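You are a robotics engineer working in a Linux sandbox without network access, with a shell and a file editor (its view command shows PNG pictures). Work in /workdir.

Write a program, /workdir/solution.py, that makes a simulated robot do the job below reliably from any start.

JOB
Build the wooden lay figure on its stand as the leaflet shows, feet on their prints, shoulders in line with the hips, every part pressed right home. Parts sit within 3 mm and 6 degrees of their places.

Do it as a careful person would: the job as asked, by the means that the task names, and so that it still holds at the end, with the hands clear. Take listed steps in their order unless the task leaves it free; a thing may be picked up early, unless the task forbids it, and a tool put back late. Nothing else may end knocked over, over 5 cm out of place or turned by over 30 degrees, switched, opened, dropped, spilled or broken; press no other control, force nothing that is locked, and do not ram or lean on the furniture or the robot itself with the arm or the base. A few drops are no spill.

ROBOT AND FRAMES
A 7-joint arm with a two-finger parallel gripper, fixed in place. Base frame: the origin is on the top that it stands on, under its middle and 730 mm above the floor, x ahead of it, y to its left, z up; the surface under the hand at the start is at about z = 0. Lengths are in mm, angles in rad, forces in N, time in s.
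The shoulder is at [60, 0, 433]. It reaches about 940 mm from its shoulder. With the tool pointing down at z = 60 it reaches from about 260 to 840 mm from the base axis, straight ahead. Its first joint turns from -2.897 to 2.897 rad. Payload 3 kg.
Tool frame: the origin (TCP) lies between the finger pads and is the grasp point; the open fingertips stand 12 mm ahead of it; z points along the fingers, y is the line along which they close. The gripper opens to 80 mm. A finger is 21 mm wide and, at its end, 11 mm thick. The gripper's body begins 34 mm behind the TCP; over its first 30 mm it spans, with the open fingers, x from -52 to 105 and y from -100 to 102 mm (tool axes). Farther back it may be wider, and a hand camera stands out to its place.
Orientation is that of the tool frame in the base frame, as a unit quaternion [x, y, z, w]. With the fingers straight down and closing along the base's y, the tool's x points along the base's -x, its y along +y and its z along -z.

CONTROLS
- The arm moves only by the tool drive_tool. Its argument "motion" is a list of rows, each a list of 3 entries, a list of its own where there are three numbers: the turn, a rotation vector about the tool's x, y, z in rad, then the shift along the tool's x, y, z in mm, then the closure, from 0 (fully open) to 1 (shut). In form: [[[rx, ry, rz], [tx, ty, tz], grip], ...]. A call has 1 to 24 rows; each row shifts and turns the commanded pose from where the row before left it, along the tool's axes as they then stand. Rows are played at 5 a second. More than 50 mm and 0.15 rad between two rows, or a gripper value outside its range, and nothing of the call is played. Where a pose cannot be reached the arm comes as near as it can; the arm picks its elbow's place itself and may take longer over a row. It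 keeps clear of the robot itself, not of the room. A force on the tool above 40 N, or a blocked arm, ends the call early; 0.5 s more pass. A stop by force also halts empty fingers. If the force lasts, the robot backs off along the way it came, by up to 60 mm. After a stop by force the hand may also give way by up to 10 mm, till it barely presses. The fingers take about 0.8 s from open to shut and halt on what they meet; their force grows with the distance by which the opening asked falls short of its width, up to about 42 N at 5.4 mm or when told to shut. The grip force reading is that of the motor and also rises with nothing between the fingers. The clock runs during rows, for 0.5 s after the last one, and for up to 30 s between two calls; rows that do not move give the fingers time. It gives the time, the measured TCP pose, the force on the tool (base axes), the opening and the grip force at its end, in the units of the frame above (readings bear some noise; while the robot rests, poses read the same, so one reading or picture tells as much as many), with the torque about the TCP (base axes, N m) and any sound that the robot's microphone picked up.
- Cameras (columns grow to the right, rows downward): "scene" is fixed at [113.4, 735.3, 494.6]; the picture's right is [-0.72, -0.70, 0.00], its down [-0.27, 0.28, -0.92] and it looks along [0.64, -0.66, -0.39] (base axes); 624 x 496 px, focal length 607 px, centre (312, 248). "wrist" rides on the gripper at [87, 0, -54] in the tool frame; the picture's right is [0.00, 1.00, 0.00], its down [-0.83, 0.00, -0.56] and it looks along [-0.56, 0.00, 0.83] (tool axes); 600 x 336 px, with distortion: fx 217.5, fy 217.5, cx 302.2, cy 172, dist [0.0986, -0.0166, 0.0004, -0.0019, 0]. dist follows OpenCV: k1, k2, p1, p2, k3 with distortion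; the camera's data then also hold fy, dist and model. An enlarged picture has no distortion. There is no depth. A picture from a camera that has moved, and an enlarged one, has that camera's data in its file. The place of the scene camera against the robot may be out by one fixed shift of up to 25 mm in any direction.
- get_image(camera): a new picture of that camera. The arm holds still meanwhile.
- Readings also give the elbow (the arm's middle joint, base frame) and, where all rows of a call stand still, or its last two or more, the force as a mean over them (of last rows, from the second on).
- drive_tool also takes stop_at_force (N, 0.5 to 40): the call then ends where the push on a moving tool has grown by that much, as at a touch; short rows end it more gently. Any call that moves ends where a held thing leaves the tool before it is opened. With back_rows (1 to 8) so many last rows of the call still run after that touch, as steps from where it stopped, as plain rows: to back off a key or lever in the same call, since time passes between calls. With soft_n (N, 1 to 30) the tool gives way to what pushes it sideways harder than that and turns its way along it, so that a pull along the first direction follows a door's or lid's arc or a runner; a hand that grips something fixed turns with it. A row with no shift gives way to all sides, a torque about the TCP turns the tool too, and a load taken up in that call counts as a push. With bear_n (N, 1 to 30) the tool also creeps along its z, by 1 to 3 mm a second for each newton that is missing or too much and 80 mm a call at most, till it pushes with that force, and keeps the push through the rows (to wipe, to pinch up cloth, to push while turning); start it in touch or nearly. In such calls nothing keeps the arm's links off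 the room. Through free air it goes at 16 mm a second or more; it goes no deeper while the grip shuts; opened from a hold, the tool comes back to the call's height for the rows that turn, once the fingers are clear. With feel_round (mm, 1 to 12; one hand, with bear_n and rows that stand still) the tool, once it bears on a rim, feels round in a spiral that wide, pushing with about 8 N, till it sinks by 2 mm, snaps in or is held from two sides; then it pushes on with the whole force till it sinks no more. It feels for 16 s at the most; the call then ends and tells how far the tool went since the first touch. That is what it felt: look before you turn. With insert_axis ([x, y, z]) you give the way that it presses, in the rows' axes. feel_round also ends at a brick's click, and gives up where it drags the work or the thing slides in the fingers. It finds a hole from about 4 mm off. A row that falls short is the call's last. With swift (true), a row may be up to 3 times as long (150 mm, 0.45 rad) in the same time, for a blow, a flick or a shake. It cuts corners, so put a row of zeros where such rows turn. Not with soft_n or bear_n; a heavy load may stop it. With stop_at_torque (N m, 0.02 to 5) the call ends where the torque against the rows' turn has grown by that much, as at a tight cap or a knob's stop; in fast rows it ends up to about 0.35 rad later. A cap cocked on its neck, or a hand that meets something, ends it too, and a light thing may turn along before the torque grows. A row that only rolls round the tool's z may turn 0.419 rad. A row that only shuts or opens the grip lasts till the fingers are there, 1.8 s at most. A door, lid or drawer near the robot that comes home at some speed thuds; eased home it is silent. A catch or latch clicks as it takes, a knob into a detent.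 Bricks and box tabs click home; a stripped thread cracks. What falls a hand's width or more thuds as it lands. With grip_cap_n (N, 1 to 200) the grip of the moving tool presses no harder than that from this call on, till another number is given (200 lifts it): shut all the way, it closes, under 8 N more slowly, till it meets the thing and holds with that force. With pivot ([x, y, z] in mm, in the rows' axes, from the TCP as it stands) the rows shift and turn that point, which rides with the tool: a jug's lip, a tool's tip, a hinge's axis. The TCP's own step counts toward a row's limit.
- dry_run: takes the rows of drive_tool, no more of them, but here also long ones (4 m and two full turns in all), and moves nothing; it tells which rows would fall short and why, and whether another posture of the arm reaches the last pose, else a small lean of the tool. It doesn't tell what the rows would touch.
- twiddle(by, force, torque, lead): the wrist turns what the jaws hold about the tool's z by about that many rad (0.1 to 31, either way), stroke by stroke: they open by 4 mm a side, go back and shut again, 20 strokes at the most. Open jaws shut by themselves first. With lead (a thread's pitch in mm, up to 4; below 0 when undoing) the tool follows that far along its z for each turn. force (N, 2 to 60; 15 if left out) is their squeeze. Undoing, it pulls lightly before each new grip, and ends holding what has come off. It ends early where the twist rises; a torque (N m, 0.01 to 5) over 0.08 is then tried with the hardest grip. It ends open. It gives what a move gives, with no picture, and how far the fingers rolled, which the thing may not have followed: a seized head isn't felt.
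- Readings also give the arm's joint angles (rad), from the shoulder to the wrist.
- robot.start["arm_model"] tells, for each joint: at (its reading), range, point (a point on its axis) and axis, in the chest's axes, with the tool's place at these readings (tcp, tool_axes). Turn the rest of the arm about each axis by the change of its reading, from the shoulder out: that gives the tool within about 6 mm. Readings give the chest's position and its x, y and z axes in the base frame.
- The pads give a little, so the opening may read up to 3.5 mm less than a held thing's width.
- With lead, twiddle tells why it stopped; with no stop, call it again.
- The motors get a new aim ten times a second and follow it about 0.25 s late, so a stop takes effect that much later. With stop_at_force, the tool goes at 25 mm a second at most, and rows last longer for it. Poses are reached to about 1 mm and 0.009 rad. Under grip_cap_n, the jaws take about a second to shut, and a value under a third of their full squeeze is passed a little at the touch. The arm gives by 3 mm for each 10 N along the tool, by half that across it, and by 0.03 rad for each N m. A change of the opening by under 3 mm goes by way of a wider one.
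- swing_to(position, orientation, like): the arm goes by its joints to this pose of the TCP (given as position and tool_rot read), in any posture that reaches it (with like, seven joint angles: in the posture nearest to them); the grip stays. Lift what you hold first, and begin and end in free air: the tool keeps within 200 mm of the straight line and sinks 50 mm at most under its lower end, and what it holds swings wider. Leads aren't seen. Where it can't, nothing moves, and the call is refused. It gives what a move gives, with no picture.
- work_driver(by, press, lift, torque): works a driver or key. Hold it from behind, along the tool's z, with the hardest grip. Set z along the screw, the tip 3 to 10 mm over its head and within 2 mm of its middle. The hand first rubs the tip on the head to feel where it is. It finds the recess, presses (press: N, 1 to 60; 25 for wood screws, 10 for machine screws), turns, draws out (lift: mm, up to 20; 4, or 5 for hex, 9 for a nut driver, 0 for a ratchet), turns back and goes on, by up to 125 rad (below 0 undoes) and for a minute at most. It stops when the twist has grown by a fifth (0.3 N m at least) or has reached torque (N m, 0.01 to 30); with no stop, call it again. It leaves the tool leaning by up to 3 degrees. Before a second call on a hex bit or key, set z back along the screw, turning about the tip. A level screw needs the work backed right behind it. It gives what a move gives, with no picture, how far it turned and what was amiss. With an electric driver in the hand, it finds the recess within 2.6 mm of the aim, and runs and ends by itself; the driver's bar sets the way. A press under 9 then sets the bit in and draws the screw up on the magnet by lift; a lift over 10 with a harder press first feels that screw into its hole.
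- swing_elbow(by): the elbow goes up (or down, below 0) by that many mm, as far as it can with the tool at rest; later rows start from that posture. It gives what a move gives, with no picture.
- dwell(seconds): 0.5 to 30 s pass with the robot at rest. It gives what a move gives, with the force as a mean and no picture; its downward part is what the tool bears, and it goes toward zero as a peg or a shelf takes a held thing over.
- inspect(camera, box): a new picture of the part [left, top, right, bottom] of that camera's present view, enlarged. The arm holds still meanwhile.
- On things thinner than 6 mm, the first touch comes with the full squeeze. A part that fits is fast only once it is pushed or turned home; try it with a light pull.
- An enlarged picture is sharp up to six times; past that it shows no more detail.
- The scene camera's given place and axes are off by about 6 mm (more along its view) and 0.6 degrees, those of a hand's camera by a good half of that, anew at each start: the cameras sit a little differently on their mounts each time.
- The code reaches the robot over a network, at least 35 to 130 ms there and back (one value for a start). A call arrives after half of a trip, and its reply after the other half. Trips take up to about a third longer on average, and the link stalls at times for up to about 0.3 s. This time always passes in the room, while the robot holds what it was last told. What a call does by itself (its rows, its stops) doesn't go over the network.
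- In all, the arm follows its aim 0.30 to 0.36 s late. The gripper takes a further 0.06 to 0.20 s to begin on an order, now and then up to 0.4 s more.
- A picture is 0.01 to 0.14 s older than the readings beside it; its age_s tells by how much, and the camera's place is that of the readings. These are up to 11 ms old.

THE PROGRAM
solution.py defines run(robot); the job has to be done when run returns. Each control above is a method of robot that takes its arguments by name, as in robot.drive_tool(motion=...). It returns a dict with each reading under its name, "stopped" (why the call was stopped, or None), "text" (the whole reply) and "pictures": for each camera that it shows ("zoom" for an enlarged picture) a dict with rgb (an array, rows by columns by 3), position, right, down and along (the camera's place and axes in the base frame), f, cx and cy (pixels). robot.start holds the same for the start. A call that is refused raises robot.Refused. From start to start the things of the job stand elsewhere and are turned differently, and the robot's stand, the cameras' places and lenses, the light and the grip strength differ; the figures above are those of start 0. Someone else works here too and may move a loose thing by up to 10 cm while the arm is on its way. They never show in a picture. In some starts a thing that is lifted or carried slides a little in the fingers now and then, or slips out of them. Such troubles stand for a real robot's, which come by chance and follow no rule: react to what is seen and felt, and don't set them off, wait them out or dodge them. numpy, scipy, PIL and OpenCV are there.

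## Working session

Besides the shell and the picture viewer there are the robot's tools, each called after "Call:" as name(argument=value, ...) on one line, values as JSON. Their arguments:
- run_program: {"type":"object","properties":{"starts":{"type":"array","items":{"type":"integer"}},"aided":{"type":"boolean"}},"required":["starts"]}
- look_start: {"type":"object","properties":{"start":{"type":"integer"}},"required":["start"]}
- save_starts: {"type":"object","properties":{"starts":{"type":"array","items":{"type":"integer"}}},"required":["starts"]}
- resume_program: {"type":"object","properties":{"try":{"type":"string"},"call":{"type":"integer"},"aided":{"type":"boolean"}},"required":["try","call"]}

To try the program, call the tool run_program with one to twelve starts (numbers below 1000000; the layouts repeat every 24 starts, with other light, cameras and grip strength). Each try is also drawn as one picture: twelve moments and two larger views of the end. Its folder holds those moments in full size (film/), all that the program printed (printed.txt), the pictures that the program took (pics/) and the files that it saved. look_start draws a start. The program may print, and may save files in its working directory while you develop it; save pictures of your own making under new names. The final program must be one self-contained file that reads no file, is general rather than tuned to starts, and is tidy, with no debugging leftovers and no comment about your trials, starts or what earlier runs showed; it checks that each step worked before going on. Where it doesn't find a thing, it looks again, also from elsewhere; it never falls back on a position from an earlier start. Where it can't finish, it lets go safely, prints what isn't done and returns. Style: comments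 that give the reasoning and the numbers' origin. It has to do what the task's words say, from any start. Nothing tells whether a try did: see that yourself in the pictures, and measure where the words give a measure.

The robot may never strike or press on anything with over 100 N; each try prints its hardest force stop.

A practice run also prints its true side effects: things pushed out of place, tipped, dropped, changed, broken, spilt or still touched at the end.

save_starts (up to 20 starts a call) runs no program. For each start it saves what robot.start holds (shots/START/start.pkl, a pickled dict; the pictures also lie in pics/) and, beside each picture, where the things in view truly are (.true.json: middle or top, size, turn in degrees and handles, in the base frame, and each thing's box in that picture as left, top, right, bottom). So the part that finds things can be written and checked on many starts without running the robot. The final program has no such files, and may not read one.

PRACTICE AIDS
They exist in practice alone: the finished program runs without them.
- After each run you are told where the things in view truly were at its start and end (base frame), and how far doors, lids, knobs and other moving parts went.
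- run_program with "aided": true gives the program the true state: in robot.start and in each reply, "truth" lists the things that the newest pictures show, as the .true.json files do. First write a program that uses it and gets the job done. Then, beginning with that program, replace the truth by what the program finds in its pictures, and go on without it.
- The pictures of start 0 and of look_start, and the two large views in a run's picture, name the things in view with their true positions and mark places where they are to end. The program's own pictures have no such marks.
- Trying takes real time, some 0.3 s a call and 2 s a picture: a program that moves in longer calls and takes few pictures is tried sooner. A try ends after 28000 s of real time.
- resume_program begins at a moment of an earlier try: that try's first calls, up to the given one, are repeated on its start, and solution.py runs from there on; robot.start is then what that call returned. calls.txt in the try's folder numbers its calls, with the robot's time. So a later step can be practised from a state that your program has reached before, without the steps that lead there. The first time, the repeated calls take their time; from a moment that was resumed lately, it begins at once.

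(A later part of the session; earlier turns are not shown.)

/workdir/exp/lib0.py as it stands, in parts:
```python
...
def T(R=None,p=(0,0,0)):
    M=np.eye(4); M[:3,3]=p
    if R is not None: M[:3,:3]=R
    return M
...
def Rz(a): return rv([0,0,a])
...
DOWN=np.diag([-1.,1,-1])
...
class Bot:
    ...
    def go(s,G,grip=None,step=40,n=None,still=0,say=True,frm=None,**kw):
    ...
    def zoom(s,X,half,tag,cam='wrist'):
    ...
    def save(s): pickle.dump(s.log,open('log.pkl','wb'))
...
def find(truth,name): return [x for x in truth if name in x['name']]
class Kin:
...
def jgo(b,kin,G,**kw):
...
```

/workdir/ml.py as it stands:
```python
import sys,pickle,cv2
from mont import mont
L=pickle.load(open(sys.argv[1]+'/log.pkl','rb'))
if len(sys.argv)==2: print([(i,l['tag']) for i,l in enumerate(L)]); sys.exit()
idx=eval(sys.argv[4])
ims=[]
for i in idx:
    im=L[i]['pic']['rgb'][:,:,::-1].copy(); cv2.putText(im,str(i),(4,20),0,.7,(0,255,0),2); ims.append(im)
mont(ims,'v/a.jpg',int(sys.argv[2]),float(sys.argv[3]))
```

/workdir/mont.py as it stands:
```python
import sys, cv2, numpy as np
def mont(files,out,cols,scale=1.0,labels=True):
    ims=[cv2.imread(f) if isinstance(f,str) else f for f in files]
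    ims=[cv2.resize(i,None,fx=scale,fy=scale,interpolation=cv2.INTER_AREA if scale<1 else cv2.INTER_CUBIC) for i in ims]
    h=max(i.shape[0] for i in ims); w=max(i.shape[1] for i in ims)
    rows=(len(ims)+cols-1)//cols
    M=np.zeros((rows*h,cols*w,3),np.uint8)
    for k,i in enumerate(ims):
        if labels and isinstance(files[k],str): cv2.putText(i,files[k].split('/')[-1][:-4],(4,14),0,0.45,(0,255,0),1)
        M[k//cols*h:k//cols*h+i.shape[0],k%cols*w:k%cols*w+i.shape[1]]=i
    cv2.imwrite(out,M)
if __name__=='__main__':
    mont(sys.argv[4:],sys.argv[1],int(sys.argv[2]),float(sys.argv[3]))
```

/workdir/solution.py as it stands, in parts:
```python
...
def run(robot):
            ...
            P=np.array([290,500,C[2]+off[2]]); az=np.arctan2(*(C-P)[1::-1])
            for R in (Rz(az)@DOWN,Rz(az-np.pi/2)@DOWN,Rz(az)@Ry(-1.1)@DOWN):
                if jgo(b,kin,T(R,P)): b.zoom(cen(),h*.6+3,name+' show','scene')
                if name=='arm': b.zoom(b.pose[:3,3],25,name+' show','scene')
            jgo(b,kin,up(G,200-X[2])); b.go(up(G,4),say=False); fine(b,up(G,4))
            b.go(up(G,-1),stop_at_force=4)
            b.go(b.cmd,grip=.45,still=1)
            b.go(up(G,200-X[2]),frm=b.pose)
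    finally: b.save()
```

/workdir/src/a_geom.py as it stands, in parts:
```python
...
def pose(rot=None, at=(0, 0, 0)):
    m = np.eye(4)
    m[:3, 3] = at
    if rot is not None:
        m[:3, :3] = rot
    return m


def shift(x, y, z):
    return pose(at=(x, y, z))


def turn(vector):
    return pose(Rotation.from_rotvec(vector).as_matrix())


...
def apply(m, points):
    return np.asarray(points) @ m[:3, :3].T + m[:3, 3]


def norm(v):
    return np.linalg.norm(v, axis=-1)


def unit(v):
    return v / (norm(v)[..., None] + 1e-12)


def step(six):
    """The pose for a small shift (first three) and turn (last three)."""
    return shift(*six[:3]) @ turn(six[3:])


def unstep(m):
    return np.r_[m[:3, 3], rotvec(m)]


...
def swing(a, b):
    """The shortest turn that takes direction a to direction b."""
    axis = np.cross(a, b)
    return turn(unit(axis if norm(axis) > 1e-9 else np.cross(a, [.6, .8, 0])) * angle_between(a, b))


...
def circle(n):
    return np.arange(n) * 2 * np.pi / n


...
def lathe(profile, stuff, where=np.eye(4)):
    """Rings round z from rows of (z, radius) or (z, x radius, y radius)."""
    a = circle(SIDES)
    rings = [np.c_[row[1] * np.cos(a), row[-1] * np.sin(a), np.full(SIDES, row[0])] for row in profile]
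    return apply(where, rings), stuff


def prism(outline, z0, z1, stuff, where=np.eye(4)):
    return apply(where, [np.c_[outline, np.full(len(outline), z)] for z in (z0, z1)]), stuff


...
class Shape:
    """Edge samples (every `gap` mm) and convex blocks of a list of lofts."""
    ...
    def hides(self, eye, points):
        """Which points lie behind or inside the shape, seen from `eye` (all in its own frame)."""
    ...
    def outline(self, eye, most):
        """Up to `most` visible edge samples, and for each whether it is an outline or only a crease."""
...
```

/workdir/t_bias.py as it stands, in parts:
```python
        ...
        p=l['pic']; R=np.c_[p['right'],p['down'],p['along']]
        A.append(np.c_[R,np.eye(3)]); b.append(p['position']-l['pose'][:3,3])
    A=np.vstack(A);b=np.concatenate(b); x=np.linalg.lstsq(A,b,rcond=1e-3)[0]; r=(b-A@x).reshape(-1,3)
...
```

```bash
cd /workdir; cat > src/c_fit.py <<'EOF'


# ---------------------------------------------------------------------------
# Fitting shapes to the edges in pictures.
# ---------------------------------------------------------------------------
class View:
    """A picture without distortion, with the camera's pose and the hand's state at that moment."""

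    def __init__(self, name, picture, eye, tool, opening):
        self.name, self.eye, self.tool, self.opening = name, eye, tool, opening
        self.rgb = np.asarray(picture["rgb"], np.uint8)
        self.f = picture["f"]
        self.middle = np.array([picture["cx"], picture["cy"]]) - 0.5  # pixel centres at whole numbers
        self.size = np.array(self.rgb.shape[1::-1])
        self.smooth = cv2.GaussianBlur(self.rgb.astype(np.float32), (0, 0), 0.7)

    def project(self, points):
        local = apply(inv(self.eye), points)
        return self.f * local[..., :2] / np.maximum(local[..., 2:], 1) + self.middle

    def shows(self, pixels, border=0):
        return ((pixels >= border) & (pixels <= self.size - 1 - border)).all(-1)

    def rays(self, pixels):
        flat = (np.asarray(pixels) - self.middle) / self.f
        return np.concatenate([flat, np.ones_like(flat[..., :1])], -1) @ self.eye[:3, :3].T

    def on_level(self, pixels, z):
        rays = self.rays(pixels)
        return self.eye[:3, 3] + rays * (z - self.eye[2, 3]) / np.minimum(rays[..., 2:], -1e-3)

    def draw(self, shape, where, stuffs=(LIGHT, DARK, STEEL), mask=None):
        """The shape's silhouette as a mask."""
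        mask = np.zeros(self.rgb.shape[:2], np.uint8) if mask is None else mask
        blocks = [b for b, stuff in shape.blocks if stuff in stuffs]
        if blocks:
            pixels = np.clip(self.project(apply(where, np.concatenate(blocks))), -3e4, 3e4)
            for corners in np.split((pixels * 8).astype(np.int32), np.cumsum([len(b) for b in blocks])[:-1]):
                cv2.fillConvexPoly(mask, cv2.convexHull(corners), 1, shift=3)
        return mask

    def edges_across(self, pixels, normals, reach, stuff):
        """The four best edges on a line of +-reach pixels through each point: (offsets, strengths 0..1)."""
        along = np.arange(-reach - 2, reach + 3)
        sideways = normals[:, ::-1] * [1, -1]
        colours = 0
        for aside in (-1.5, 0, 1.5):
            at = (pixels + aside * sideways)[:, None] + along[:, None] * normals[:, None]
            colours = colours + cv2.remap(self.smooth, at.astype(np.float32), None, cv2.INTER_LINEAR,
                                          borderMode=cv2.BORDER_REPLICATE) / 3
        light, warmth = colours.mean(2), colours[..., 0] - colours[..., 2]
        level = ndimage.uniform_filter1d(light, 9, axis=1)[:, 1:-1] + 25
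        fall = warmth[:, :-2] - warmth[:, 2:]
        # Wood is warmer than nearly all that lies behind it, so a rise in warmth counts for less there.
        fall = np.where((stuff <= DARK)[:, None] & (fall < 0), 0.5 * fall, fall)
        slope = np.hypot(light[:, :-2] - light[:, 2:], 1.2 * fall) / level
        before, here, after = slope[:, :-2], slope[:, 1:-1], slope[:, 2:]
        peaks = np.where((here >= before) & (here > after), here, 0)
        best = np.argsort(-peaks, 1)[:, :4]
        before, here, after, peak = (np.take_along_axis(v, best, 1) for v in (before, here, after, peaks))
        between = np.clip(0.5 * (before - after) / np.minimum(before - 2 * here + after, -1e-9), -0.5, 0.5)
        # A contrast of 8 % counts half: about that of the mat's grid lines; the parts' outlines have 30 % or more.
        return best - reach + between, peak ** 2 / (peak ** 2 + 0.08 ** 2) * np.sqrt(peak / (
            peak.max(1, keepdims=True) + 1e-9))


class Body:
    """A shape with a pose in the base frame or, when held, in the tool frame.

    `doubt` says how far the pose may be off: three shifts and three turns, in the axes `about`.
    """

    def __init__(self, shape, where, doubt=(5, 5, 5, 0.2, 0.2, 0.2), held=False, about=np.eye(4)):
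        self.shape, self.pose, self.held = shape, where.copy(), held
        self.doubt, self.about, self.expected = np.array(doubt, float), about, where.copy()
        self.support, self.spread, self.seen = 0.0, self.doubt, 0

    def place_in(self, view):
        return view.tool @ self.pose if self.held else self.pose


def outline_in(view, body, blockers, most=140):
    """The body's visible edge points: own coordinates, pixels, outward normals, weights and stuff."""
    where, eye = body.place_in(view), view.eye[:3, 3]
    k, rim = body.shape.outline(apply(inv(where), eye), most)
    points = apply(where, body.shape.points[k])
    pixels = view.project(points)
    keep = view.shows(pixels, 3)
    sight = unit(points - eye)
    for shape, place in blockers:
        if norm(np.cross(sight, apply(place, shape.centre) - eye)).min(initial=1e9) < shape.radius:
            back = inv(place)
            keep &= ~shape.hides(apply(back, eye), apply(back, points))
    k, rim, points, pixels = k[keep], rim[keep], points[keep], pixels[keep]
    tangents = unit(view.project(points + 0.1 * body.shape.tangents[k] @ where[:3, :3].T) - pixels)
    normals = tangents[:, ::-1] * [1, -1]
    outward = view.project(points + 0.1 * (body.shape.left[k] + body.shape.right[k]) @ where[:3, :3].T) - pixels
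    normals *= np.where((normals * outward).sum(1) < 0, -1, 1)[:, None]
    stuff = np.where(rim, body.shape.stuff[k], MARK)
    return body.shape.points[k], pixels, normals, np.where(rim, 1.0, 0.35), stuff


def fit(bodies, views, searches, others=(), cameras=None):
    """Move the bodies till their outlines lie on edges in all the views.

    `searches` gives, round by round, how many mm to look to either side. `others` only hide things.
    `cameras` maps a camera's name to the doubt in its own pose; the corrections found are returned.
    """
    cameras = cameras or {}
    names, first_view = list(cameras), 6 * (len(bodies) + len(cameras))
    fixes = {name: np.eye(4) for name in names}
    # Each view may also be displaced by the noise of the pose readings, about 0.1 mm.
    doubts = np.concatenate([b.doubt for b in bodies] + [cameras[n] for n in names] + [[0.12] * 2 * len(views)])
    prior = np.diag(1 / doubts ** 2)
    for search in searches:
        rows, offsets, strengths, weights, owners, grain = [], [], [], [], [], []
        for v, view in enumerate(views):
            hand = hand_blockers(view)
            for b, body in enumerate(bodies):
                blockers = hand + [(o.shape, o.place_in(view)) for o in [*bodies, *others] if o is not body]
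                own, pixels, normals, weight, stuff = outline_in(view, body, blockers)
                if len(own) < 5:
                    continue
                to_camera = inv(view.eye) @ body.place_in(view)
                x = apply(to_camera, own)
                mm = x[:, 2].mean() / view.f  # mm per pixel
                offset, strength = view.edges_across(pixels, normals, int(np.clip(search / mm, 2, 40)) + 1, stuff)
                push = np.c_[normals, -(normals * x[:, :2]).sum(1) / x[:, 2]] * (view.f * mm / x[:, 2:])
                row = np.zeros((len(own), len(doubts)))
                own_push = push @ (to_camera @ body.about)[:3, :3]
                row[:, 6 * b:6 * b + 6] = np.c_[own_push, np.cross(apply(inv(body.about), own), own_push)]
                if view.name in cameras:
                    c = 6 * (len(bodies) + names.index(view.name))
                    row[:, c:c + 6] = -np.c_[push, np.cross(x, push)]
                if not (body.held and view.name == "wrist"):
                    row[:, first_view + 2 * v:first_view + 2 * v + 2] = normals
                rows.append(row), offsets.append(offset * mm), strengths.append(strength), weights.append(weight)
                owners.append(np.full(len(own), b)), grain.append(np.full(len(own), np.hypot(0.12, 0.7 * mm)))
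        if not rows:
            break
        rows, offsets, strengths, weights, owners, grain = map(
            np.concatenate, (rows, offsets, strengths, weights, owners, grain))
        so_far = np.concatenate([unstep(inv(b.expected @ b.about) @ b.pose @ b.about) for b in bodies]
                                + [unstep(fixes[n]) for n in names] + [np.zeros(2 * len(views))])
        change = np.zeros(len(doubts))
        # Every edge near a point pulls on it; the window narrows so that the consistent ones win.
        for width in np.geomspace(0.6 * search, 0.15 * search, 8):
            width = np.maximum(width, grain)
            near = strengths * np.exp(-0.5 * ((offsets - (rows @ change)[:, None]) / width[:, None]) ** 2)
            total = near.sum(1) + 1e-9
            # Neighbouring points err together: about four of them tell as much as one.
            pull = weights * total / (total + 0.25) / (4 * width ** 2)
            info = rows.T @ (rows * pull[:, None]) + prior
            change = np.linalg.solve(info, rows.T @ (pull * (near * offsets).sum(1) / total) - prior @ so_far)
        miss = (offsets - (rows @ change)[:, None]) / (1.6 * grain[:, None])
        agree = (strengths * np.exp(-0.5 * miss ** 2)).max(1)
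        spread = np.sqrt(np.diag(np.linalg.inv(info)))
        for b, body in enumerate(bodies):
            body.pose = body.pose @ body.about @ step(change[6 * b:6 * b + 6]) @ inv(body.about)
            mine = weights * (owners == b)
            body.seen, body.spread = mine.sum(), spread[6 * b:6 * b + 6]
            body.support = (mine * agree).sum() / (mine.sum() + 5)
        for n, name in enumerate(names):
            fix = step(change[6 * (len(bodies) + n):][:6])
            fixes[name] = fixes[name] @ fix
            for view in views:
                if view.name == name:
                    view.eye = view.eye @ fix
    return fixes
EOF
cat > dev.py <<'EOF'
import pickle,glob,sys,time
def load(*mods):
    for m in mods: exec(compile(open(glob.glob(f'/workdir/src/{m}*.py')[0]).read(),m,'exec'),globals())
load('a_','c_')
np.set_printoptions(suppress=True,precision=2,linewidth=170)
from mont import mont
def hand_blockers(view): return []
def campose(p):
    U,_,V=np.linalg.svd(np.c_[p['right'],p['down'],p['along']]); return pose(U@V,p['position'])
MOUNT0=pose(Rotation.from_euler('ZYX',[90,0,-34.2],degrees=True).as_matrix(),[87,0,-54])
def logviews(run,mount=MOUNT0,sfix=np.eye(4)):
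    out=[]
    for l in pickle.load(open(glob.glob(f'/workdir/runs/{run}*/log.pkl')[0],'rb')):
        C=campose(l['pic']); tool=l['pose'].copy()
        if l['cam']=='wrist': tool[:3,:3]=C[:3,:3]@MOUNT0[:3,:3].T; C=tool@mount
        else: C=C@sfix
        v=View(l['cam'],l['pic'],C,tool,l['w']); v.tag=l['tag']; out.append(v)
    return out
def overlay(view,bodies,others=(),k=2,most=400):
    im=cv2.resize(view.rgb[:,:,::-1].copy(),None,fx=k,fy=k,interpolation=cv2.INTER_CUBIC)
    for b in bodies:
        own,px,n,w,st=outline_in(view,b,hand_blockers(view)+[(o.shape,o.place_in(view)) for o in [*bodies,*others] if o is not b],most)
        for p,ww in zip(px,w): cv2.circle(im,tuple(int(x) for x in ((p+.5)*k-.5)*8),6,(0,255,0) if ww==1 else (255,255,0),-1,cv2.LINE_AA,3)
    return im
def fmt(m): return str(np.round(m[:3,3],2))+str(np.round(Rotation.from_matrix(m[:3,:3]).as_euler('ZYX',degrees=True),2))
def shapefit(make,x0,groups,rounds=(1.5,1,.7,.5),sig=1.0):
    """groups: list of (body, views). Alternates pose fits and a shape step."""
    x=np.array(x0,float); sig=np.broadcast_to(sig,x.shape)
    for s in rounds:
        sh=Shape(make(x)); A=[];r=[];W=[]
        alt=[Shape(make(x+.1*e*np.minimum(sig,1)),gap=.25) for e in np.eye(len(x))]; base=Shape(make(x),gap=.25)
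        for g,(b,vs) in enumerate(groups):
            b.shape=sh; fit([b],vs,[s,s*.7])
            for v in vs:
                own,px,n,w,st=outline_in(v,b,hand_blockers(v),300)
                if len(own)<5: continue
                mm=norm(apply(b.place_in(v),b.shape.centre)-v.eye[:3,3])/v.f
                off,stg=v.edges_across(px,n,int(s/mm)+2,st); off=off*mm
                sc=stg*np.exp(-.5*(off/(.6*s))**2); j=sc.argmax(1); o=off[np.arange(len(j)),j]; ww=w*sc.max(1)
                def dist(shape,P):
                    e=apply(inv(P),v.eye[:3,3]); sight=e-shape.points
                    l,rr=(shape.left*sight).sum(1)>0,(shape.right*sight).sum(1)>0
                    k=np.flatnonzero((l!=rr)|(shape.sharp&l&rr))
                    q=v.project(apply(P,shape.points[k])); t=unit(v.project(apply(P,shape.points[k]+.1*shape.tangents[k]))-q)
                    i=cKDTree(np.c_[q*mm,.15*shape.points[k]]).query(np.c_[px*mm,.15*own])[1]
                    nn=t[i,::-1]*[1,-1]; nn*=np.sign((nn*n).sum(1))[:,None]
                    return ((q[i]-px)*nn).sum(1)*mm
                P=b.place_in(v); d0=dist(base,P)
                J=np.zeros((len(own),len(x)+6*len(groups)))
                for i,a in enumerate(alt): J[:,i]=np.clip((dist(a,P)-d0)/(.1*min(sig[i],1)),-60*(sig[i]<.2)-2,60*(sig[i]<.2)+2)
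                for i in range(6):
                    e=np.zeros(6); e[i]=1e-3; J[:,len(x)+6*g+i]=((v.project(apply(P@step(e),own))-px)*n).sum(1)*mm/1e-3
                A.append(J);r.append(o);W.append(ww)
        A=np.vstack(A);r=np.concatenate(r);W=np.concatenate(W)/(.15**2)/3
        pr=np.r_[1/sig**2,np.concatenate([1/b.doubt**2 for b,_ in groups])]
        d=np.linalg.solve(A.T@(A*W[:,None])+np.diag(pr),A.T@(W*r)-np.r_[(x-x0)/sig**2,np.zeros(6*len(groups))])
        x+=d[:len(x)]
        for g,(b,_) in enumerate(groups): b.pose=b.pose@step(d[len(x)+6*g:][:6])
    sh=Shape(make(x))
    for b,vs in groups: b.shape=sh; fit([b],vs,[.5,.5])
    print('rms %.3f'%np.sqrt((W*r*r).sum()/W.sum()),'support',np.array([b.support for b,_ in groups]),'x',np.round(x,2).tolist())
    return x
PIN=[(0,2.5),(7.5,2.5),(9.0,2.0),(10,1.1)]
def pin(z,x=0,prof=None): return lathe(prof or PIN,STEEL,shift(x,0,z))
def stadium(w,y0,y1,n=10):
    a=np.linspace(0,np.pi,n+1); return np.r_[np.c_[w*np.cos(a),y1-w+w*np.sin(a)],np.c_[-w*np.cos(a),y0+w-w*np.sin(a)]]
EOF
cat > t_cal.py <<'EOF'
from dev import *
def make(x):
    return [prism(stadium(x[0],x[1],x[2]),0,.05,MARK,shift(s*x[3],0,0)) for s in (-1,1)]+[lathe([(0,x[4]),(7.5,x[4]),(9,x[5]),(x[7],x[6])],STEEL,shift(s*x[8],0,0)) for s in (-1,1)]
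x=[9.6,-11.5,28.5,14.5,2.5,2,1.1,10,14.5]
V=[v for r in ('006','007') for v in logviews(r) if v.tag=='stand']
b=Body(Shape(make(x)),shift(480,200,28))
t=time.time()
fx=fit([b],V,[5,3,1.5,.8,.5],cameras={'wrist':[3,3,3,.01,.01,.01]})
print(time.time()-t,b.support,fmt(b.pose),b.spread,fmt(MOUNT0@fx['wrist']))
x=shapefit(make,x,[(b,V)],(.8,.5,.5))
f2=fit([b],V,[.8,.5],cameras={'wrist':[3,3,3,.01,.01,.01]}); M=MOUNT0@fx['wrist']@f2['wrist']
print(b.support,fmt(b.pose),b.spread,fmt(M))
np.save('mount9.npy',M)
for v in V:
    c=Body(b.shape,b.pose,doubt=(1,1,.001,1e-5,1e-5,.01)); fit([c],[v],[.8,.5]); print(fmt(c.pose),'%.2f'%c.support,v.tool[:3,3])
for S in ([0,3,4,5,6,7,8,9],[10,11,12,13,14,15]):
    c=Body(b.shape,b.pose); W=[V[i] for i in S]; f=fit([c],W,[.8,.5,.5],cameras={'wrist':[3,3,3,.01,.01,.01]}); print(fmt(c.pose),fmt(M@f['wrist']))
mont([overlay(V[i],[b]) for i in (1,12)],'v/a.jpg',2,.7)
EOF
python3 t_cal.py
```

```text
0.5314927101135254 0.7740833502857294 [480.08 199.62  28.21][0.02 0.08 0.15] [0.04 0.04 0.16 0.   0.   0.  ] [ 85.03  -1.39 -51.92][ 90.11   0.18 -33.9 ]
rms 0.159 support [0.88] x [9.62, -12.22, 28.54, 14.39, 2.44, 2.03, 1.21, 9.91, 14.4]
0.8818228239010207 [480.06 199.8   28.16][ 0.07 -0.02 -0.08] [0.04 0.04 0.16 0.   0.   0.  ] [ 84.92  -1.29 -52.06][ 90.02   0.11 -33.84]
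[479.87 199.97  28.16][ 0.04 -0.02 -0.08] 0.86 [454.5 201.7 139.5]
[479.83 199.7   28.16][ 0.08 -0.02 -0.08] 0.86 [449.9 200.7 135.6]
[480.33 199.58  28.16][ 0.03 -0.02 -0.08] 0.84 [471.2 224.3 138.9]
[480.16 199.57  28.16][ 0.08 -0.02 -0.08] 0.85 [495.  161.8 135.3]
[480.21 199.57  28.16][ 0.07 -0.02 -0.08] 0.90 [413.  200.1 136.3]
[479.94 199.84  28.16][ 0.06 -0.02 -0.08] 0.81 [488.6 200.1 142.3]
[479.98 199.73  28.16][ 0.11 -0.02 -0.08] 0.84 [470.6 176.6 139.3]
[479.96 200.03  28.16][ 0.05 -0.02 -0.08] 0.86 [496.6 180.4 139. ]
[480.05 199.95  28.16][ 0.05 -0.02 -0.08] 0.83 [505.6 200.4 139.6]
[480.15 199.81  28.16][ 0.05 -0.02 -0.08] 0.86 [449.7 200.5 137.9]
[479.85 200.04  28.16][ 0.02 -0.02 -0.08] 0.86 [451.1 201.7 142.5]
[480.09 199.58  28.16][ 0.09 -0.02 -0.08] 0.85 [494.3 163.2 143.1]
[480.1  199.76  28.16][ 0.05 -0.02 -0.08] 0.90 [379.3 198.2 141.5]
[480.1  199.91  28.16][ 0.1  -0.02 -0.08] 0.86 [468.9 173.4 142.9]
[480.23 199.87  28.16][ 0.21 -0.02 -0.08] 0.83 [508.9 199.6 142.6]
[480.13 199.9   28.16][ 0.07 -0.02 -0.08] 0.86 [450.2 199.  141.8]
[480.02 199.8   28.27][ 0.17  0.03 -0.14] [ 84.96  -1.45 -52.17][ 89.91   0.1  -33.84]
[480.11 199.86  27.9 ][ 0.05  0.03 -0.05] [ 84.58  -1.41 -52.07][ 90.05   0.17 -33.73]
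```

```bash
cd /workdir; cat >> dev.py <<'EOF'
def limb(a,b,profile,stuff):
    a,b=np.array(a,float),np.array(b,float); L=norm(b-a)
    return lathe([(r[0]*L,*r[1:]) for r in profile],stuff,shift(*a)@swing(EZ,b-a))
EOF
cat > t_shape.py <<'EOF'
from dev import *
import dev,json
PIN[:]=[(0,2.47),(7.5,2.47),(9,2.03),(10,1.2)]
V9=logviews('007',np.load('mount9.npy')); V19=logviews('008',sfix=shift(20,-4.6,0))
T9={'foot':[(740,298,166),(595,334,79)],'shin':[(460,347,0)],'thigh':[(783,240,0)],'pelvis':[(650,396,16)],'waist':[(436,296,0)],'chest':[(634,149,58)],'neck':[],'head':[(761,185,0)]}
def rev(Z,stuff): return lambda x:[lathe(list(zip(Z,x)),stuff),pin(Z[-1])]
def ell(Z): return lambda x:[lathe(list(zip(Z,x[:len(Z)],x[len(Z):])),LIGHT),pin(Z[-1])]
def toe(Y,x):
    a=circle(SIDES); x=np.reshape(x,(-1,3))
    return np.array([np.c_[w*np.sin(a),np.full(SIDES,y),(hi+lo)/2+(hi-lo)/2*np.cos(a)] for y,(w,lo,hi) in zip(Y,x)]),LIGHT
M={
'foot':(lambda x:[lathe([(0,x[0]),(x[1],x[0]),(13,x[2])],LIGHT),lathe([(13,x[3]),(x[4],x[5]),(20,x[6])],LIGHT),pin(20),toe([6,12,18,23,27,x[7]],x[8:])],[7.5,11.5,6.8,5.2,16.3,7,5.4,29.5, 6.5,1.5,10.7, 8.3,.7,10.5, 8.6,.5,8.8, 7.3,.7,6.8, 5,1,5.2, 2,2,4]),
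'shin':(rev([0,12,24,36,44,52,56],LIGHT),[6.3,7,8,8.9,8.8,7.8,6.5]),
'thigh':(lambda x:[lathe(list(zip([0,2.5,6,9.5,12],x[:5])),DARK),lathe(list(zip([12,24,36,48,56,61,64],x[5:])),LIGHT),pin(64)],[5.3,6.8,7.6,7.2,6.3, 7,8.7,10.3,11.3,10.8,9.5,7.5]),
'pelvis':(ell([0,1.5,10,19,26.5,28]),[24,25.3,25.4,22,18,16.5, 14,15.2,16.2,15,13.3,12]),
'waist':(rev([0,4,8.5,13,17],DARK),[9.8,12.3,13.3,12.5,9.8]),
'chest':(ell([0,1.5,10,23,32,42,44]),[14.5,15.6,18.5,23.5,26,26.6,25, 11,12,13.8,16.3,16.3,14,12]),
'neck':(rev([0,3,8,13,16],DARK),[7.8,7.5,7,7,6.8]),
'head':(lambda x:[lathe(list(zip([0,3,8,14,20,25,29,32,34],x)),LIGHT)],[6,8.3,10.7,12.2,12.4,11.3,9.2,6,2]),
}
ims=[]
for name in sys.argv[1:]:
    make,x0=M[name]; sh=Shape(make(x0)); G=[]
    H=sh.points[:,2].max()
    vs=[v for v in V9 if name in v.tag]
    for i,(x,y,a) in enumerate(T9[name]):
        P=shift(x,y,8)@turn([0,0,np.radians(a+180)])
        if name=='foot': P=P@shift(0,-9.5,0)
        if name=='pelvis': P=shift(x,y,23)@turn([-.29,0,0])@turn([0,0,np.radians(a)])@shift(0,0,-19)
        b=Body(sh,P,doubt=(3,3,3,.2,.2,.2)); w=vs[5*i:5*i+5]; fit([b],w,[4,2,1]); b.expected=b.pose.copy(); G.append((b,w))
    if name=='neck':
        b=Body(sh,shift(483,395,7)@turn([-1.62,0,0])@shift(0,0,-13),doubt=(3,3,3,.2,.2,.2)); fit([b],vs,[4,2,1]); G.append((b,vs))
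    n9=len(G)
    for v in [v for v in V19 if v.tag==name+' show' and name!='head']:
        P=v.tool@shift(0,0,H+3.5)@turn([0,np.pi,0])
        if name=='foot': P=P@turn([0,0,np.pi])
        b=Body(sh,P,doubt=(8,8,8,.05,.05,.1)); fit([b],[v],[4,2,1]); b.expected=b.pose.copy(); G.append((b,[v]))
    print(name,end=' '); x=shapefit(make,x0,G,(1.2,.8,.5,.4))
    print([fmt(b.pose) for b,_ in G[:n9]])
    ims+=[overlay(G[0][1][1],[G[0][0]]),overlay(G[0][1][2],[G[0][0]])]+[overlay(w[0],[b])[150:814] for b,w in G[n9:n9+2]]
    while len(ims)%4: ims.append(ims[-1]*0)
mont([i[:,150:950] for i in ims],'v/a.jpg',4,.45)
EOF
python3 t_shape.py foot shin thigh pelvis waist chest neck head
```

```text
foot rms 0.156 support [0.7  0.73 0.66 0.47 0.67] x [8.07, 10.76, 6.44, 5.37, 16.44, 7.57, 6.36, 27.96, 5.96, 0.31, 11.0, 7.95, 0.16, 10.06, 8.14, 0.22, 8.28, 7.58, 0.08, 6.6, 4.97, 0.8, 4.17, 2.69, 0.26, 3.1]
['[738.02 288.92   7.35][-13.9   -0.11  -0.25]', '[585.91 335.99   7.31][-100.38   -0.04   -0.26]']
shin rms 0.140 support [0.82 0.73 0.63 0.84] x [6.49, 6.77, 7.87, 9.07, 8.87, 8.13, 6.97]
['[460.1  346.91   7.37][179.71   0.06  -0.03]']
thigh rms 0.167 support [0.72 0.63 0.63 0.74] x [6.0, 7.36, 8.13, 7.84, 6.75, 7.46, 9.22, 10.32, 11.4, 11.17, 9.79, 7.77]
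['[783.1  239.71   7.54][-177.12    0.02   -0.09]']
pelvis rms 0.149 support [0.56 0.62 0.6  0.66] x [24.84, 26.11, 26.18, 22.55, 18.55, 16.45, 12.99, 15.19, 16.44, 14.95, 13.18, 12.48]
['[650.26 390.16   4.77][ 16.16   4.66 -16.12]']
waist rms 0.116 support [0.83 0.69 0.6  0.76] x [9.42, 12.11, 12.9, 12.19, 9.5]
['[436.03 295.98   7.37][-169.84   -0.09   -0.08]']
chest rms 0.164 support [0.74 0.65 0.64 0.72] x [14.99, 16.23, 19.0, 24.05, 26.68, 27.39, 25.81, 10.91, 12.84, 14.37, 16.91, 16.62, 13.72, 12.03]
['[634.06 148.81   7.52][-121.42    0.02    0.08]']
neck rms 0.113 support [0.71 0.68 0.45 0.76] x [7.35, 7.27, 6.57, 6.74, 6.47]
['[484.03 381.54   6.32][  0.8   -2.68 -93.42]']
head rms 0.168 support [0.85] x [5.85, 8.19, 10.17, 11.83, 12.67, 11.85, 10.0, 6.85, 2.0]
['[761.13 184.78   7.39][178.55   0.02  -0.02]']
```

View /workdir/v/a.jpg

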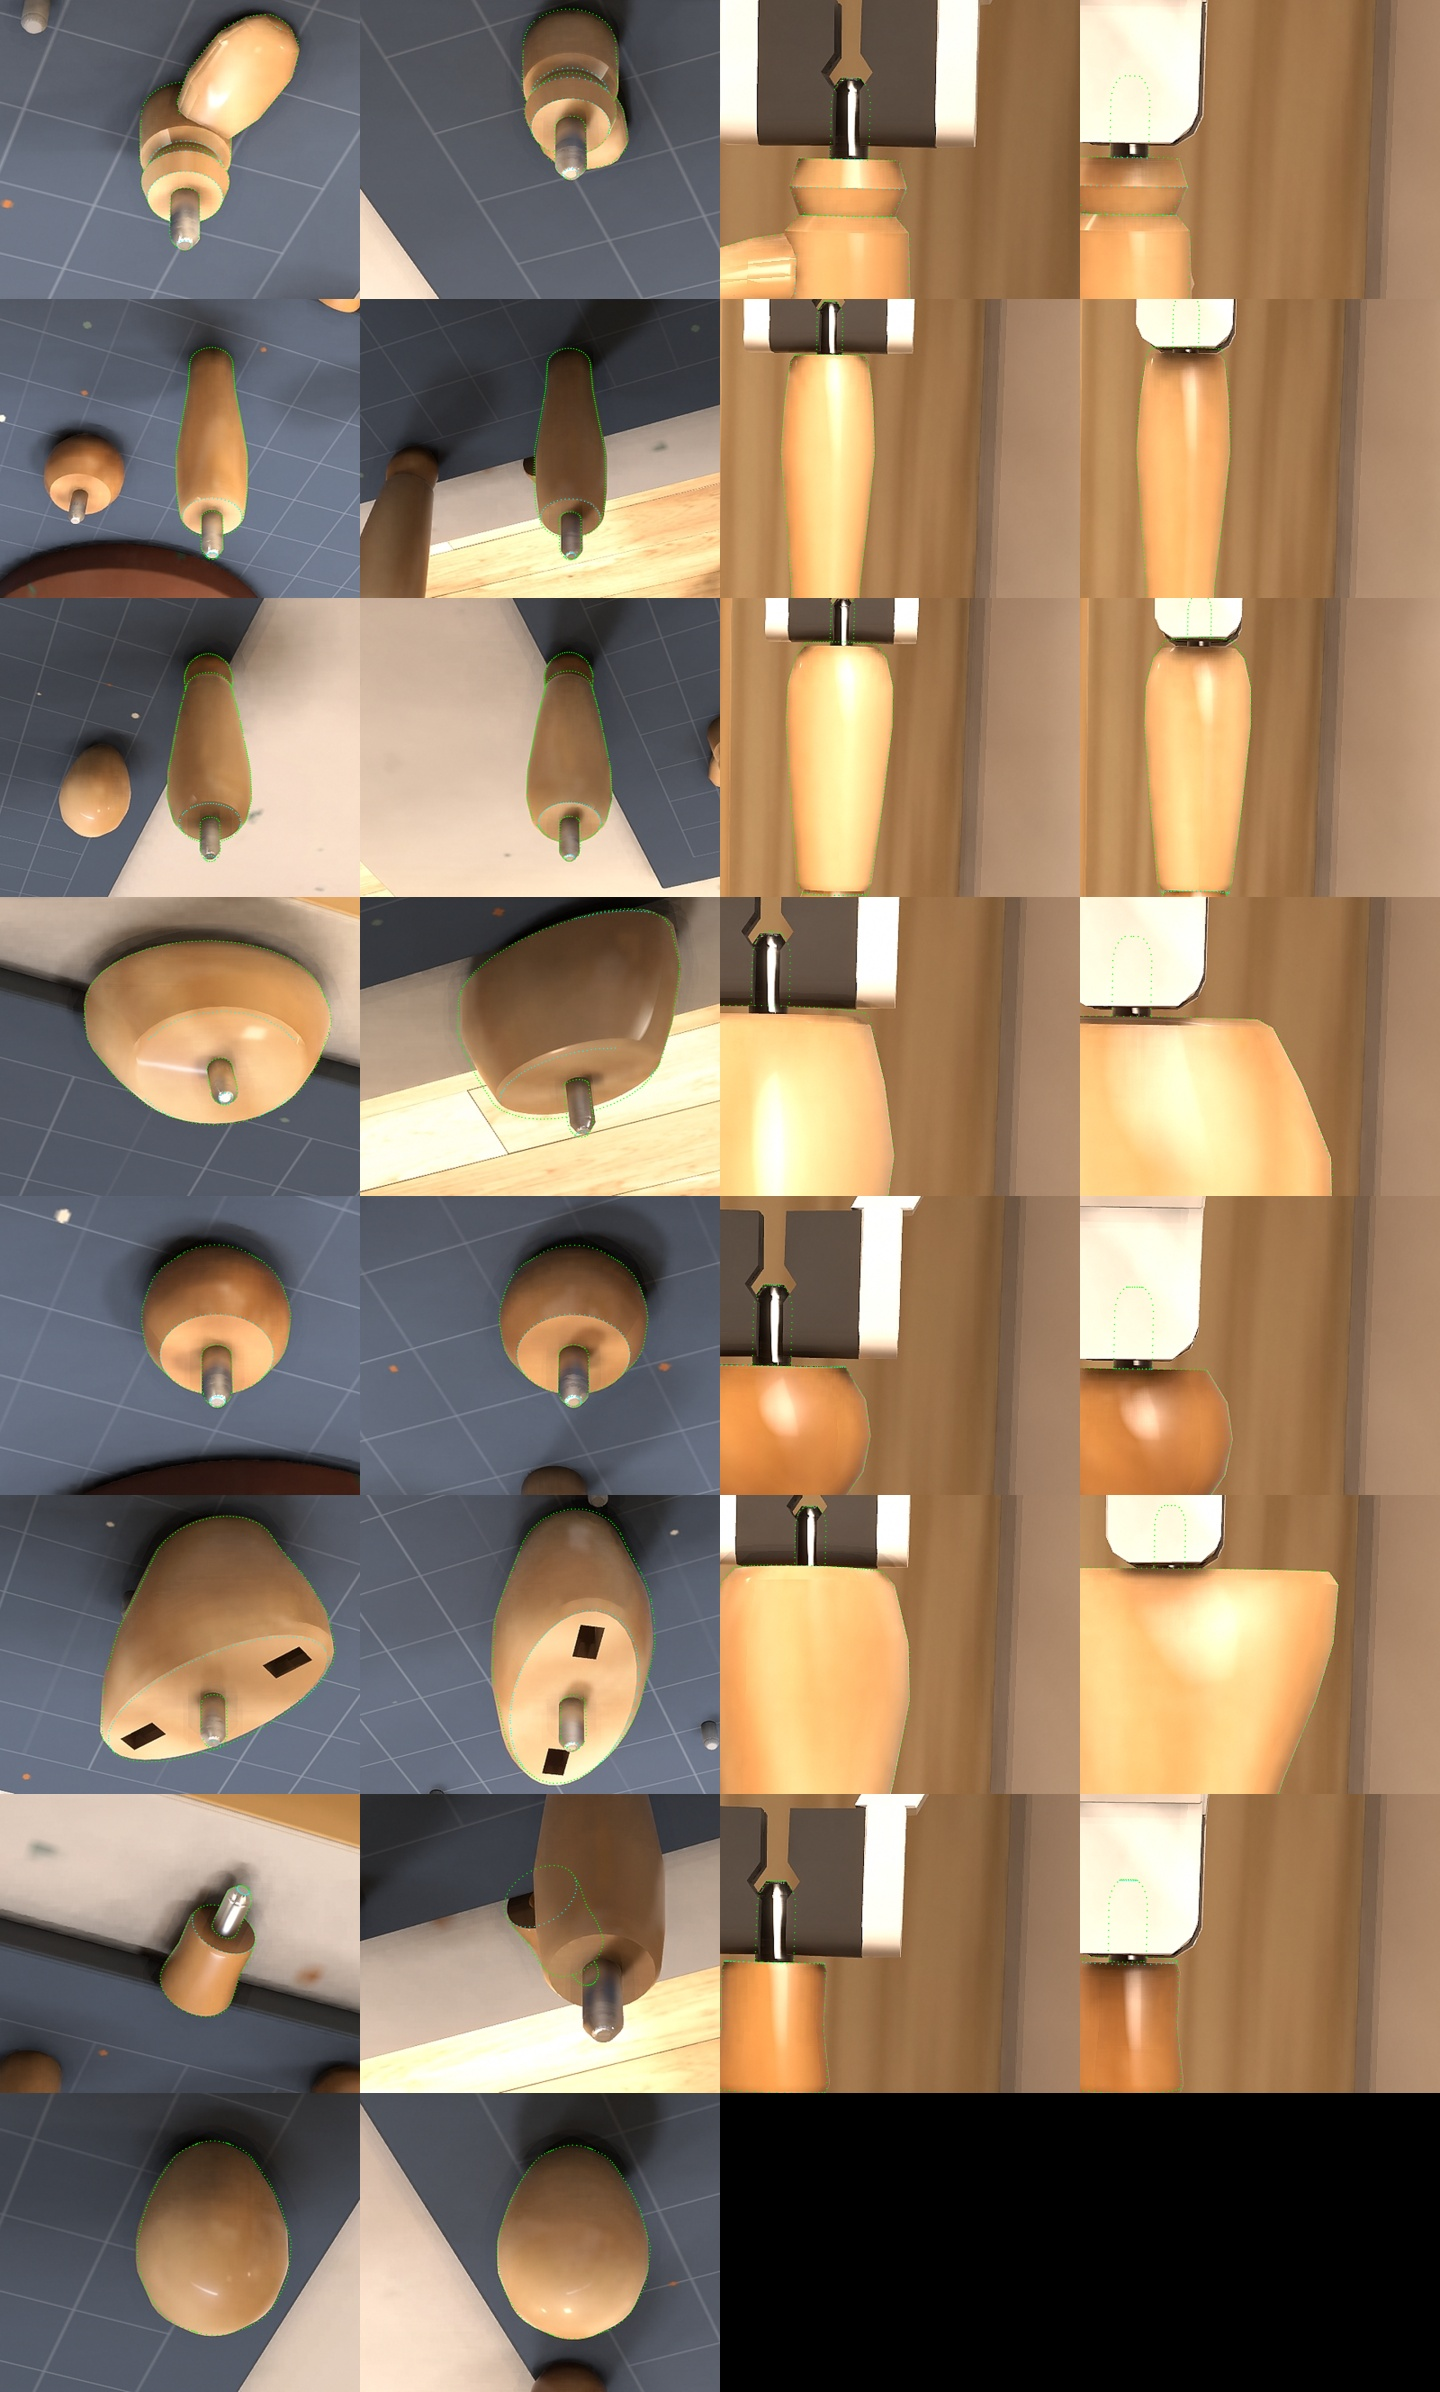

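```bash
cd /workdir; cat > exp/e4.py <<'EOF'
def run(robot):
    b=Bot(robot); tr=b.truth; kin=Kin(robot.start)
    S=np.array(find(tr,'stand')[0]['centre'])+[0,0,5]
    try:
        def shot(X,half,tag,yaw,dist,off,tilt,zmin):
            G=view(X,yaw,dist,off,tilt)
            while G[2,3]<zmin: dist+=5; G=view(X,yaw,dist,off,tilt)
            if jgo(b,kin,G):
                b.go(G,say=False); b.zoom(X,half,tag); return True
        b.go(T(DOWN,[500,200,300]))
        for yaw,tilt,dist,off in [(0,0,200,.6),(-1.2,.4,180,.5),(0,-.4,200,.6),(1.2,0,200,.6),(3.14,0,200,.6),(3.14,.5,200,.6)]:
            shot(S,45,'stand',yaw,dist,off,tilt,170)
        b.zoom(S,70,'stand','scene')
        X=np.array([494,-24,16.])
        for yaw,dist,off,tilt in [(-1.57,150,.1,0),(-1.57,150,.6,0),(-.6,150,.7,0),(3.14,150,.6,0),(-2.3,150,.7,0)]:
            shot(X,58,'lying',yaw,dist,off,tilt,230)
        X=np.array([380,15,80.])
        for yaw,dist,off,tilt in [(-1.57,150,.9,0),(-2.3,150,.9,0),(-1.57,150,.3,0),(3.14,150,.6,0)]:
            if shot(X,80,'rack',yaw,dist,off,tilt,200): b.zoom(X+[0,0,35],35,'rack')
        b.zoom([380,15,70],85,'rack','scene')
        C=b.sc['position']; P=np.array([420,330,260.]); az=np.arctan2(*(C-P)[1::-1])
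        for R in (Rz(az)@DOWN,Rz(az-np.pi/2)@DOWN):
            if jgo(b,kin,T(R,P)):
                b.go(b.cmd,say=False); b.zoom(P+[0,0,50],120,'hand','scene')
    finally: b.save()
EOF
cat exp/lib0.py exp/e4.py > solution.py; echo 'print("."*2100)' > /dev/null; sed -i 's/    finally: b.save()/    finally: b.save(); print("\\n"*2500)/' solution.py
```

```text
(no output)
```

Call:
run_program(starts=[10], aided=true)

```text
start 10: the program ran to its end; ended at 110 s after 61 calls; force stops 0; side effects: none; picture: runs/009_start10/film.png
truly, at the start (base frame, mm): wooden pelvis middle [535.0, 201.0, 27.0], turned -140.0 degrees; wooden arm middle [352.0, 15.0, 73.0], turned -180.0 degrees; wooden arm middle [494.0, -24.0, 14.0], turned -180.0 degrees; wooden foot middle [664.0, 228.0, 23.0], turned -64.0 degrees; wooden shin middle [872.0, 84.0, 41.0], turned 147.0 degrees; wooden thigh middle [834.0, -30.0, 45.0], turned 97.0 degrees; wooden foot middle [383.0, 249.0, 23.0], turned 130.0 degrees; wooden shin middle [762.0, 307.0, 33.0], turned 118.0 degrees; wooden thigh middle [861.0, 229.0, 45.0], turned -137.0 degrees; waist ball middle [237.0, 191.0, 14.0], turned 174.0 degrees; wooden chest middle [464.0, 229.0, 35.0], turned -90.0 degrees; neck piece middle [285.0, 222.0, 21.0], turned -58.0 degrees; egg-shaped head middle [858.0, 183.0, 25.0], turned -165.0 degrees; figure stand middle [580.0, 100.0, 23.0], turned -180.0 degrees; lay figure work mat middle [580.0, 110.0, 59.0], turned -180.0 degrees
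truly, at the end (base frame, mm): wooden pelvis middle [535.0, 201.0, 27.0], turned -140.0 degrees; wooden arm middle [352.0, 15.0, 73.0], turned -180.0 degrees; wooden arm middle [494.0, -24.0, 14.0], turned -180.0 degrees; wooden foot middle [664.0, 228.0, 23.0], turned -64.0 degrees; wooden shin middle [872.0, 84.0, 41.0], turned 147.0 degrees; wooden thigh middle [834.0, -30.0, 45.0], turned 97.0 degrees; wooden foot middle [383.0, 249.0, 23.0], turned 130.0 degrees; wooden shin middle [762.0, 307.0, 33.0], turned 118.0 degrees; wooden thigh middle [861.0, 229.0, 45.0], turned -137.0 degrees; waist ball middle [237.0, 191.0, 14.0], turned 174.0 degrees; wooden chest middle [464.0, 229.0, 35.0], turned -90.0 degrees; neck piece middle [285.0, 222.0, 21.0], turned -58.0 degrees; egg-shaped head middle [858.0, 183.0, 25.0], turned -165.0 degrees; figure stand middle [580.0, 100.0, 23.0], turned -180.0 degrees; lay figure work mat middle [580.0, 110.0, 59.0], turned -180.0 degrees
```

```bash
cd /workdir; python3 ml.py runs/009_start10 | sed "s/'//g"; cat > t_cal2.py <<'EOF'
from dev import *
PIN[:]=[(0,2.47),(7.5,2.47),(9,2.03),(10,1.2)]
sh=Shape([prism(stadium(9.62,-12.2,28.54),0,.05,MARK,shift(s*14.4,0,0)) for s in (-1,1)]+[pin(0,s*14.4) for s in (-1,1)])
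V=logviews('009'); W=[v for v in V if v.tag=='stand' and v.name=='wrist']
b=Body(sh,shift(580,100,28)); fx=fit([b],W,[5,3,1.5,.8,.5],cameras={'wrist':[3,3,3,.01,.01,.01]}); M=MOUNT0@fx['wrist']
print(b.support,fmt(b.pose),b.spread,fmt(M)); np.save('mount10.npy',M)
V=logviews('009',M)
def rect(v,O,ex,ey,n,m,res,grid=10):
    j,i=np.meshgrid(np.arange(n)-n/2+.5,np.arange(m)-m/2+.5)
    X=np.array(O)+j[...,None]*res*np.array(ex)+i[...,None]*res*np.array(ey)
    im=cv2.remap(v.rgb,v.project(X).astype('f4'),None,cv2.INTER_CUBIC)[:,:,::-1].copy()
    g=grid/res
    for a in np.arange(-20,20):
        for c in np.arange(-20,20): cv2.circle(im,(int(n/2+a*g),int(m/2+c*g)),1 if (a,c)!=(0,0) else 3,(0,255,0),-1)
    return im
ims=[]
for v in V:
    if v.tag=='hand':
        d=v.tool[:3,3]-v.eye[:3,3]; ex=v.tool[:3,0] if abs(v.tool[:3,0]@d)<abs(v.tool[:3,1]@d) else v.tool[:3,1]
        ims.append(rect(v,v.tool[:3,3]+[0,0,60],ex,-EZ,750,600,.4,20))
ims.append(rect([v for v in V if v.tag=='lying'][0],[494,-24,15],EX,-EY,750,600,.18))
ims.append(rect([v for v in V if v.tag=='rack'][0],[390,15,68],EX,-EZ,750,600,.22))
mont(ims,'v/a.jpg',2,1)
EOF
python3 t_cal2.py
```

```text
[(0, stand), (1, stand), (2, stand), (3, stand), (4, stand), (5, stand), (6, stand), (7, lying), (8, lying), (9, lying), (10, lying), (11, lying), (12, rack), (13, rack), (14, rack), (15, rack), (16, rack), (17, rack), (18, rack), (19, hand), (20, hand)]
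0.8868646726783812 [579.93 100.02  27.93][ 0.12 -0.06  0.02] [0.07 0.07 0.28 0.   0.   0.  ] [ 81.95   1.2  -53.14][ 90.02   0.09 -34.42]
```

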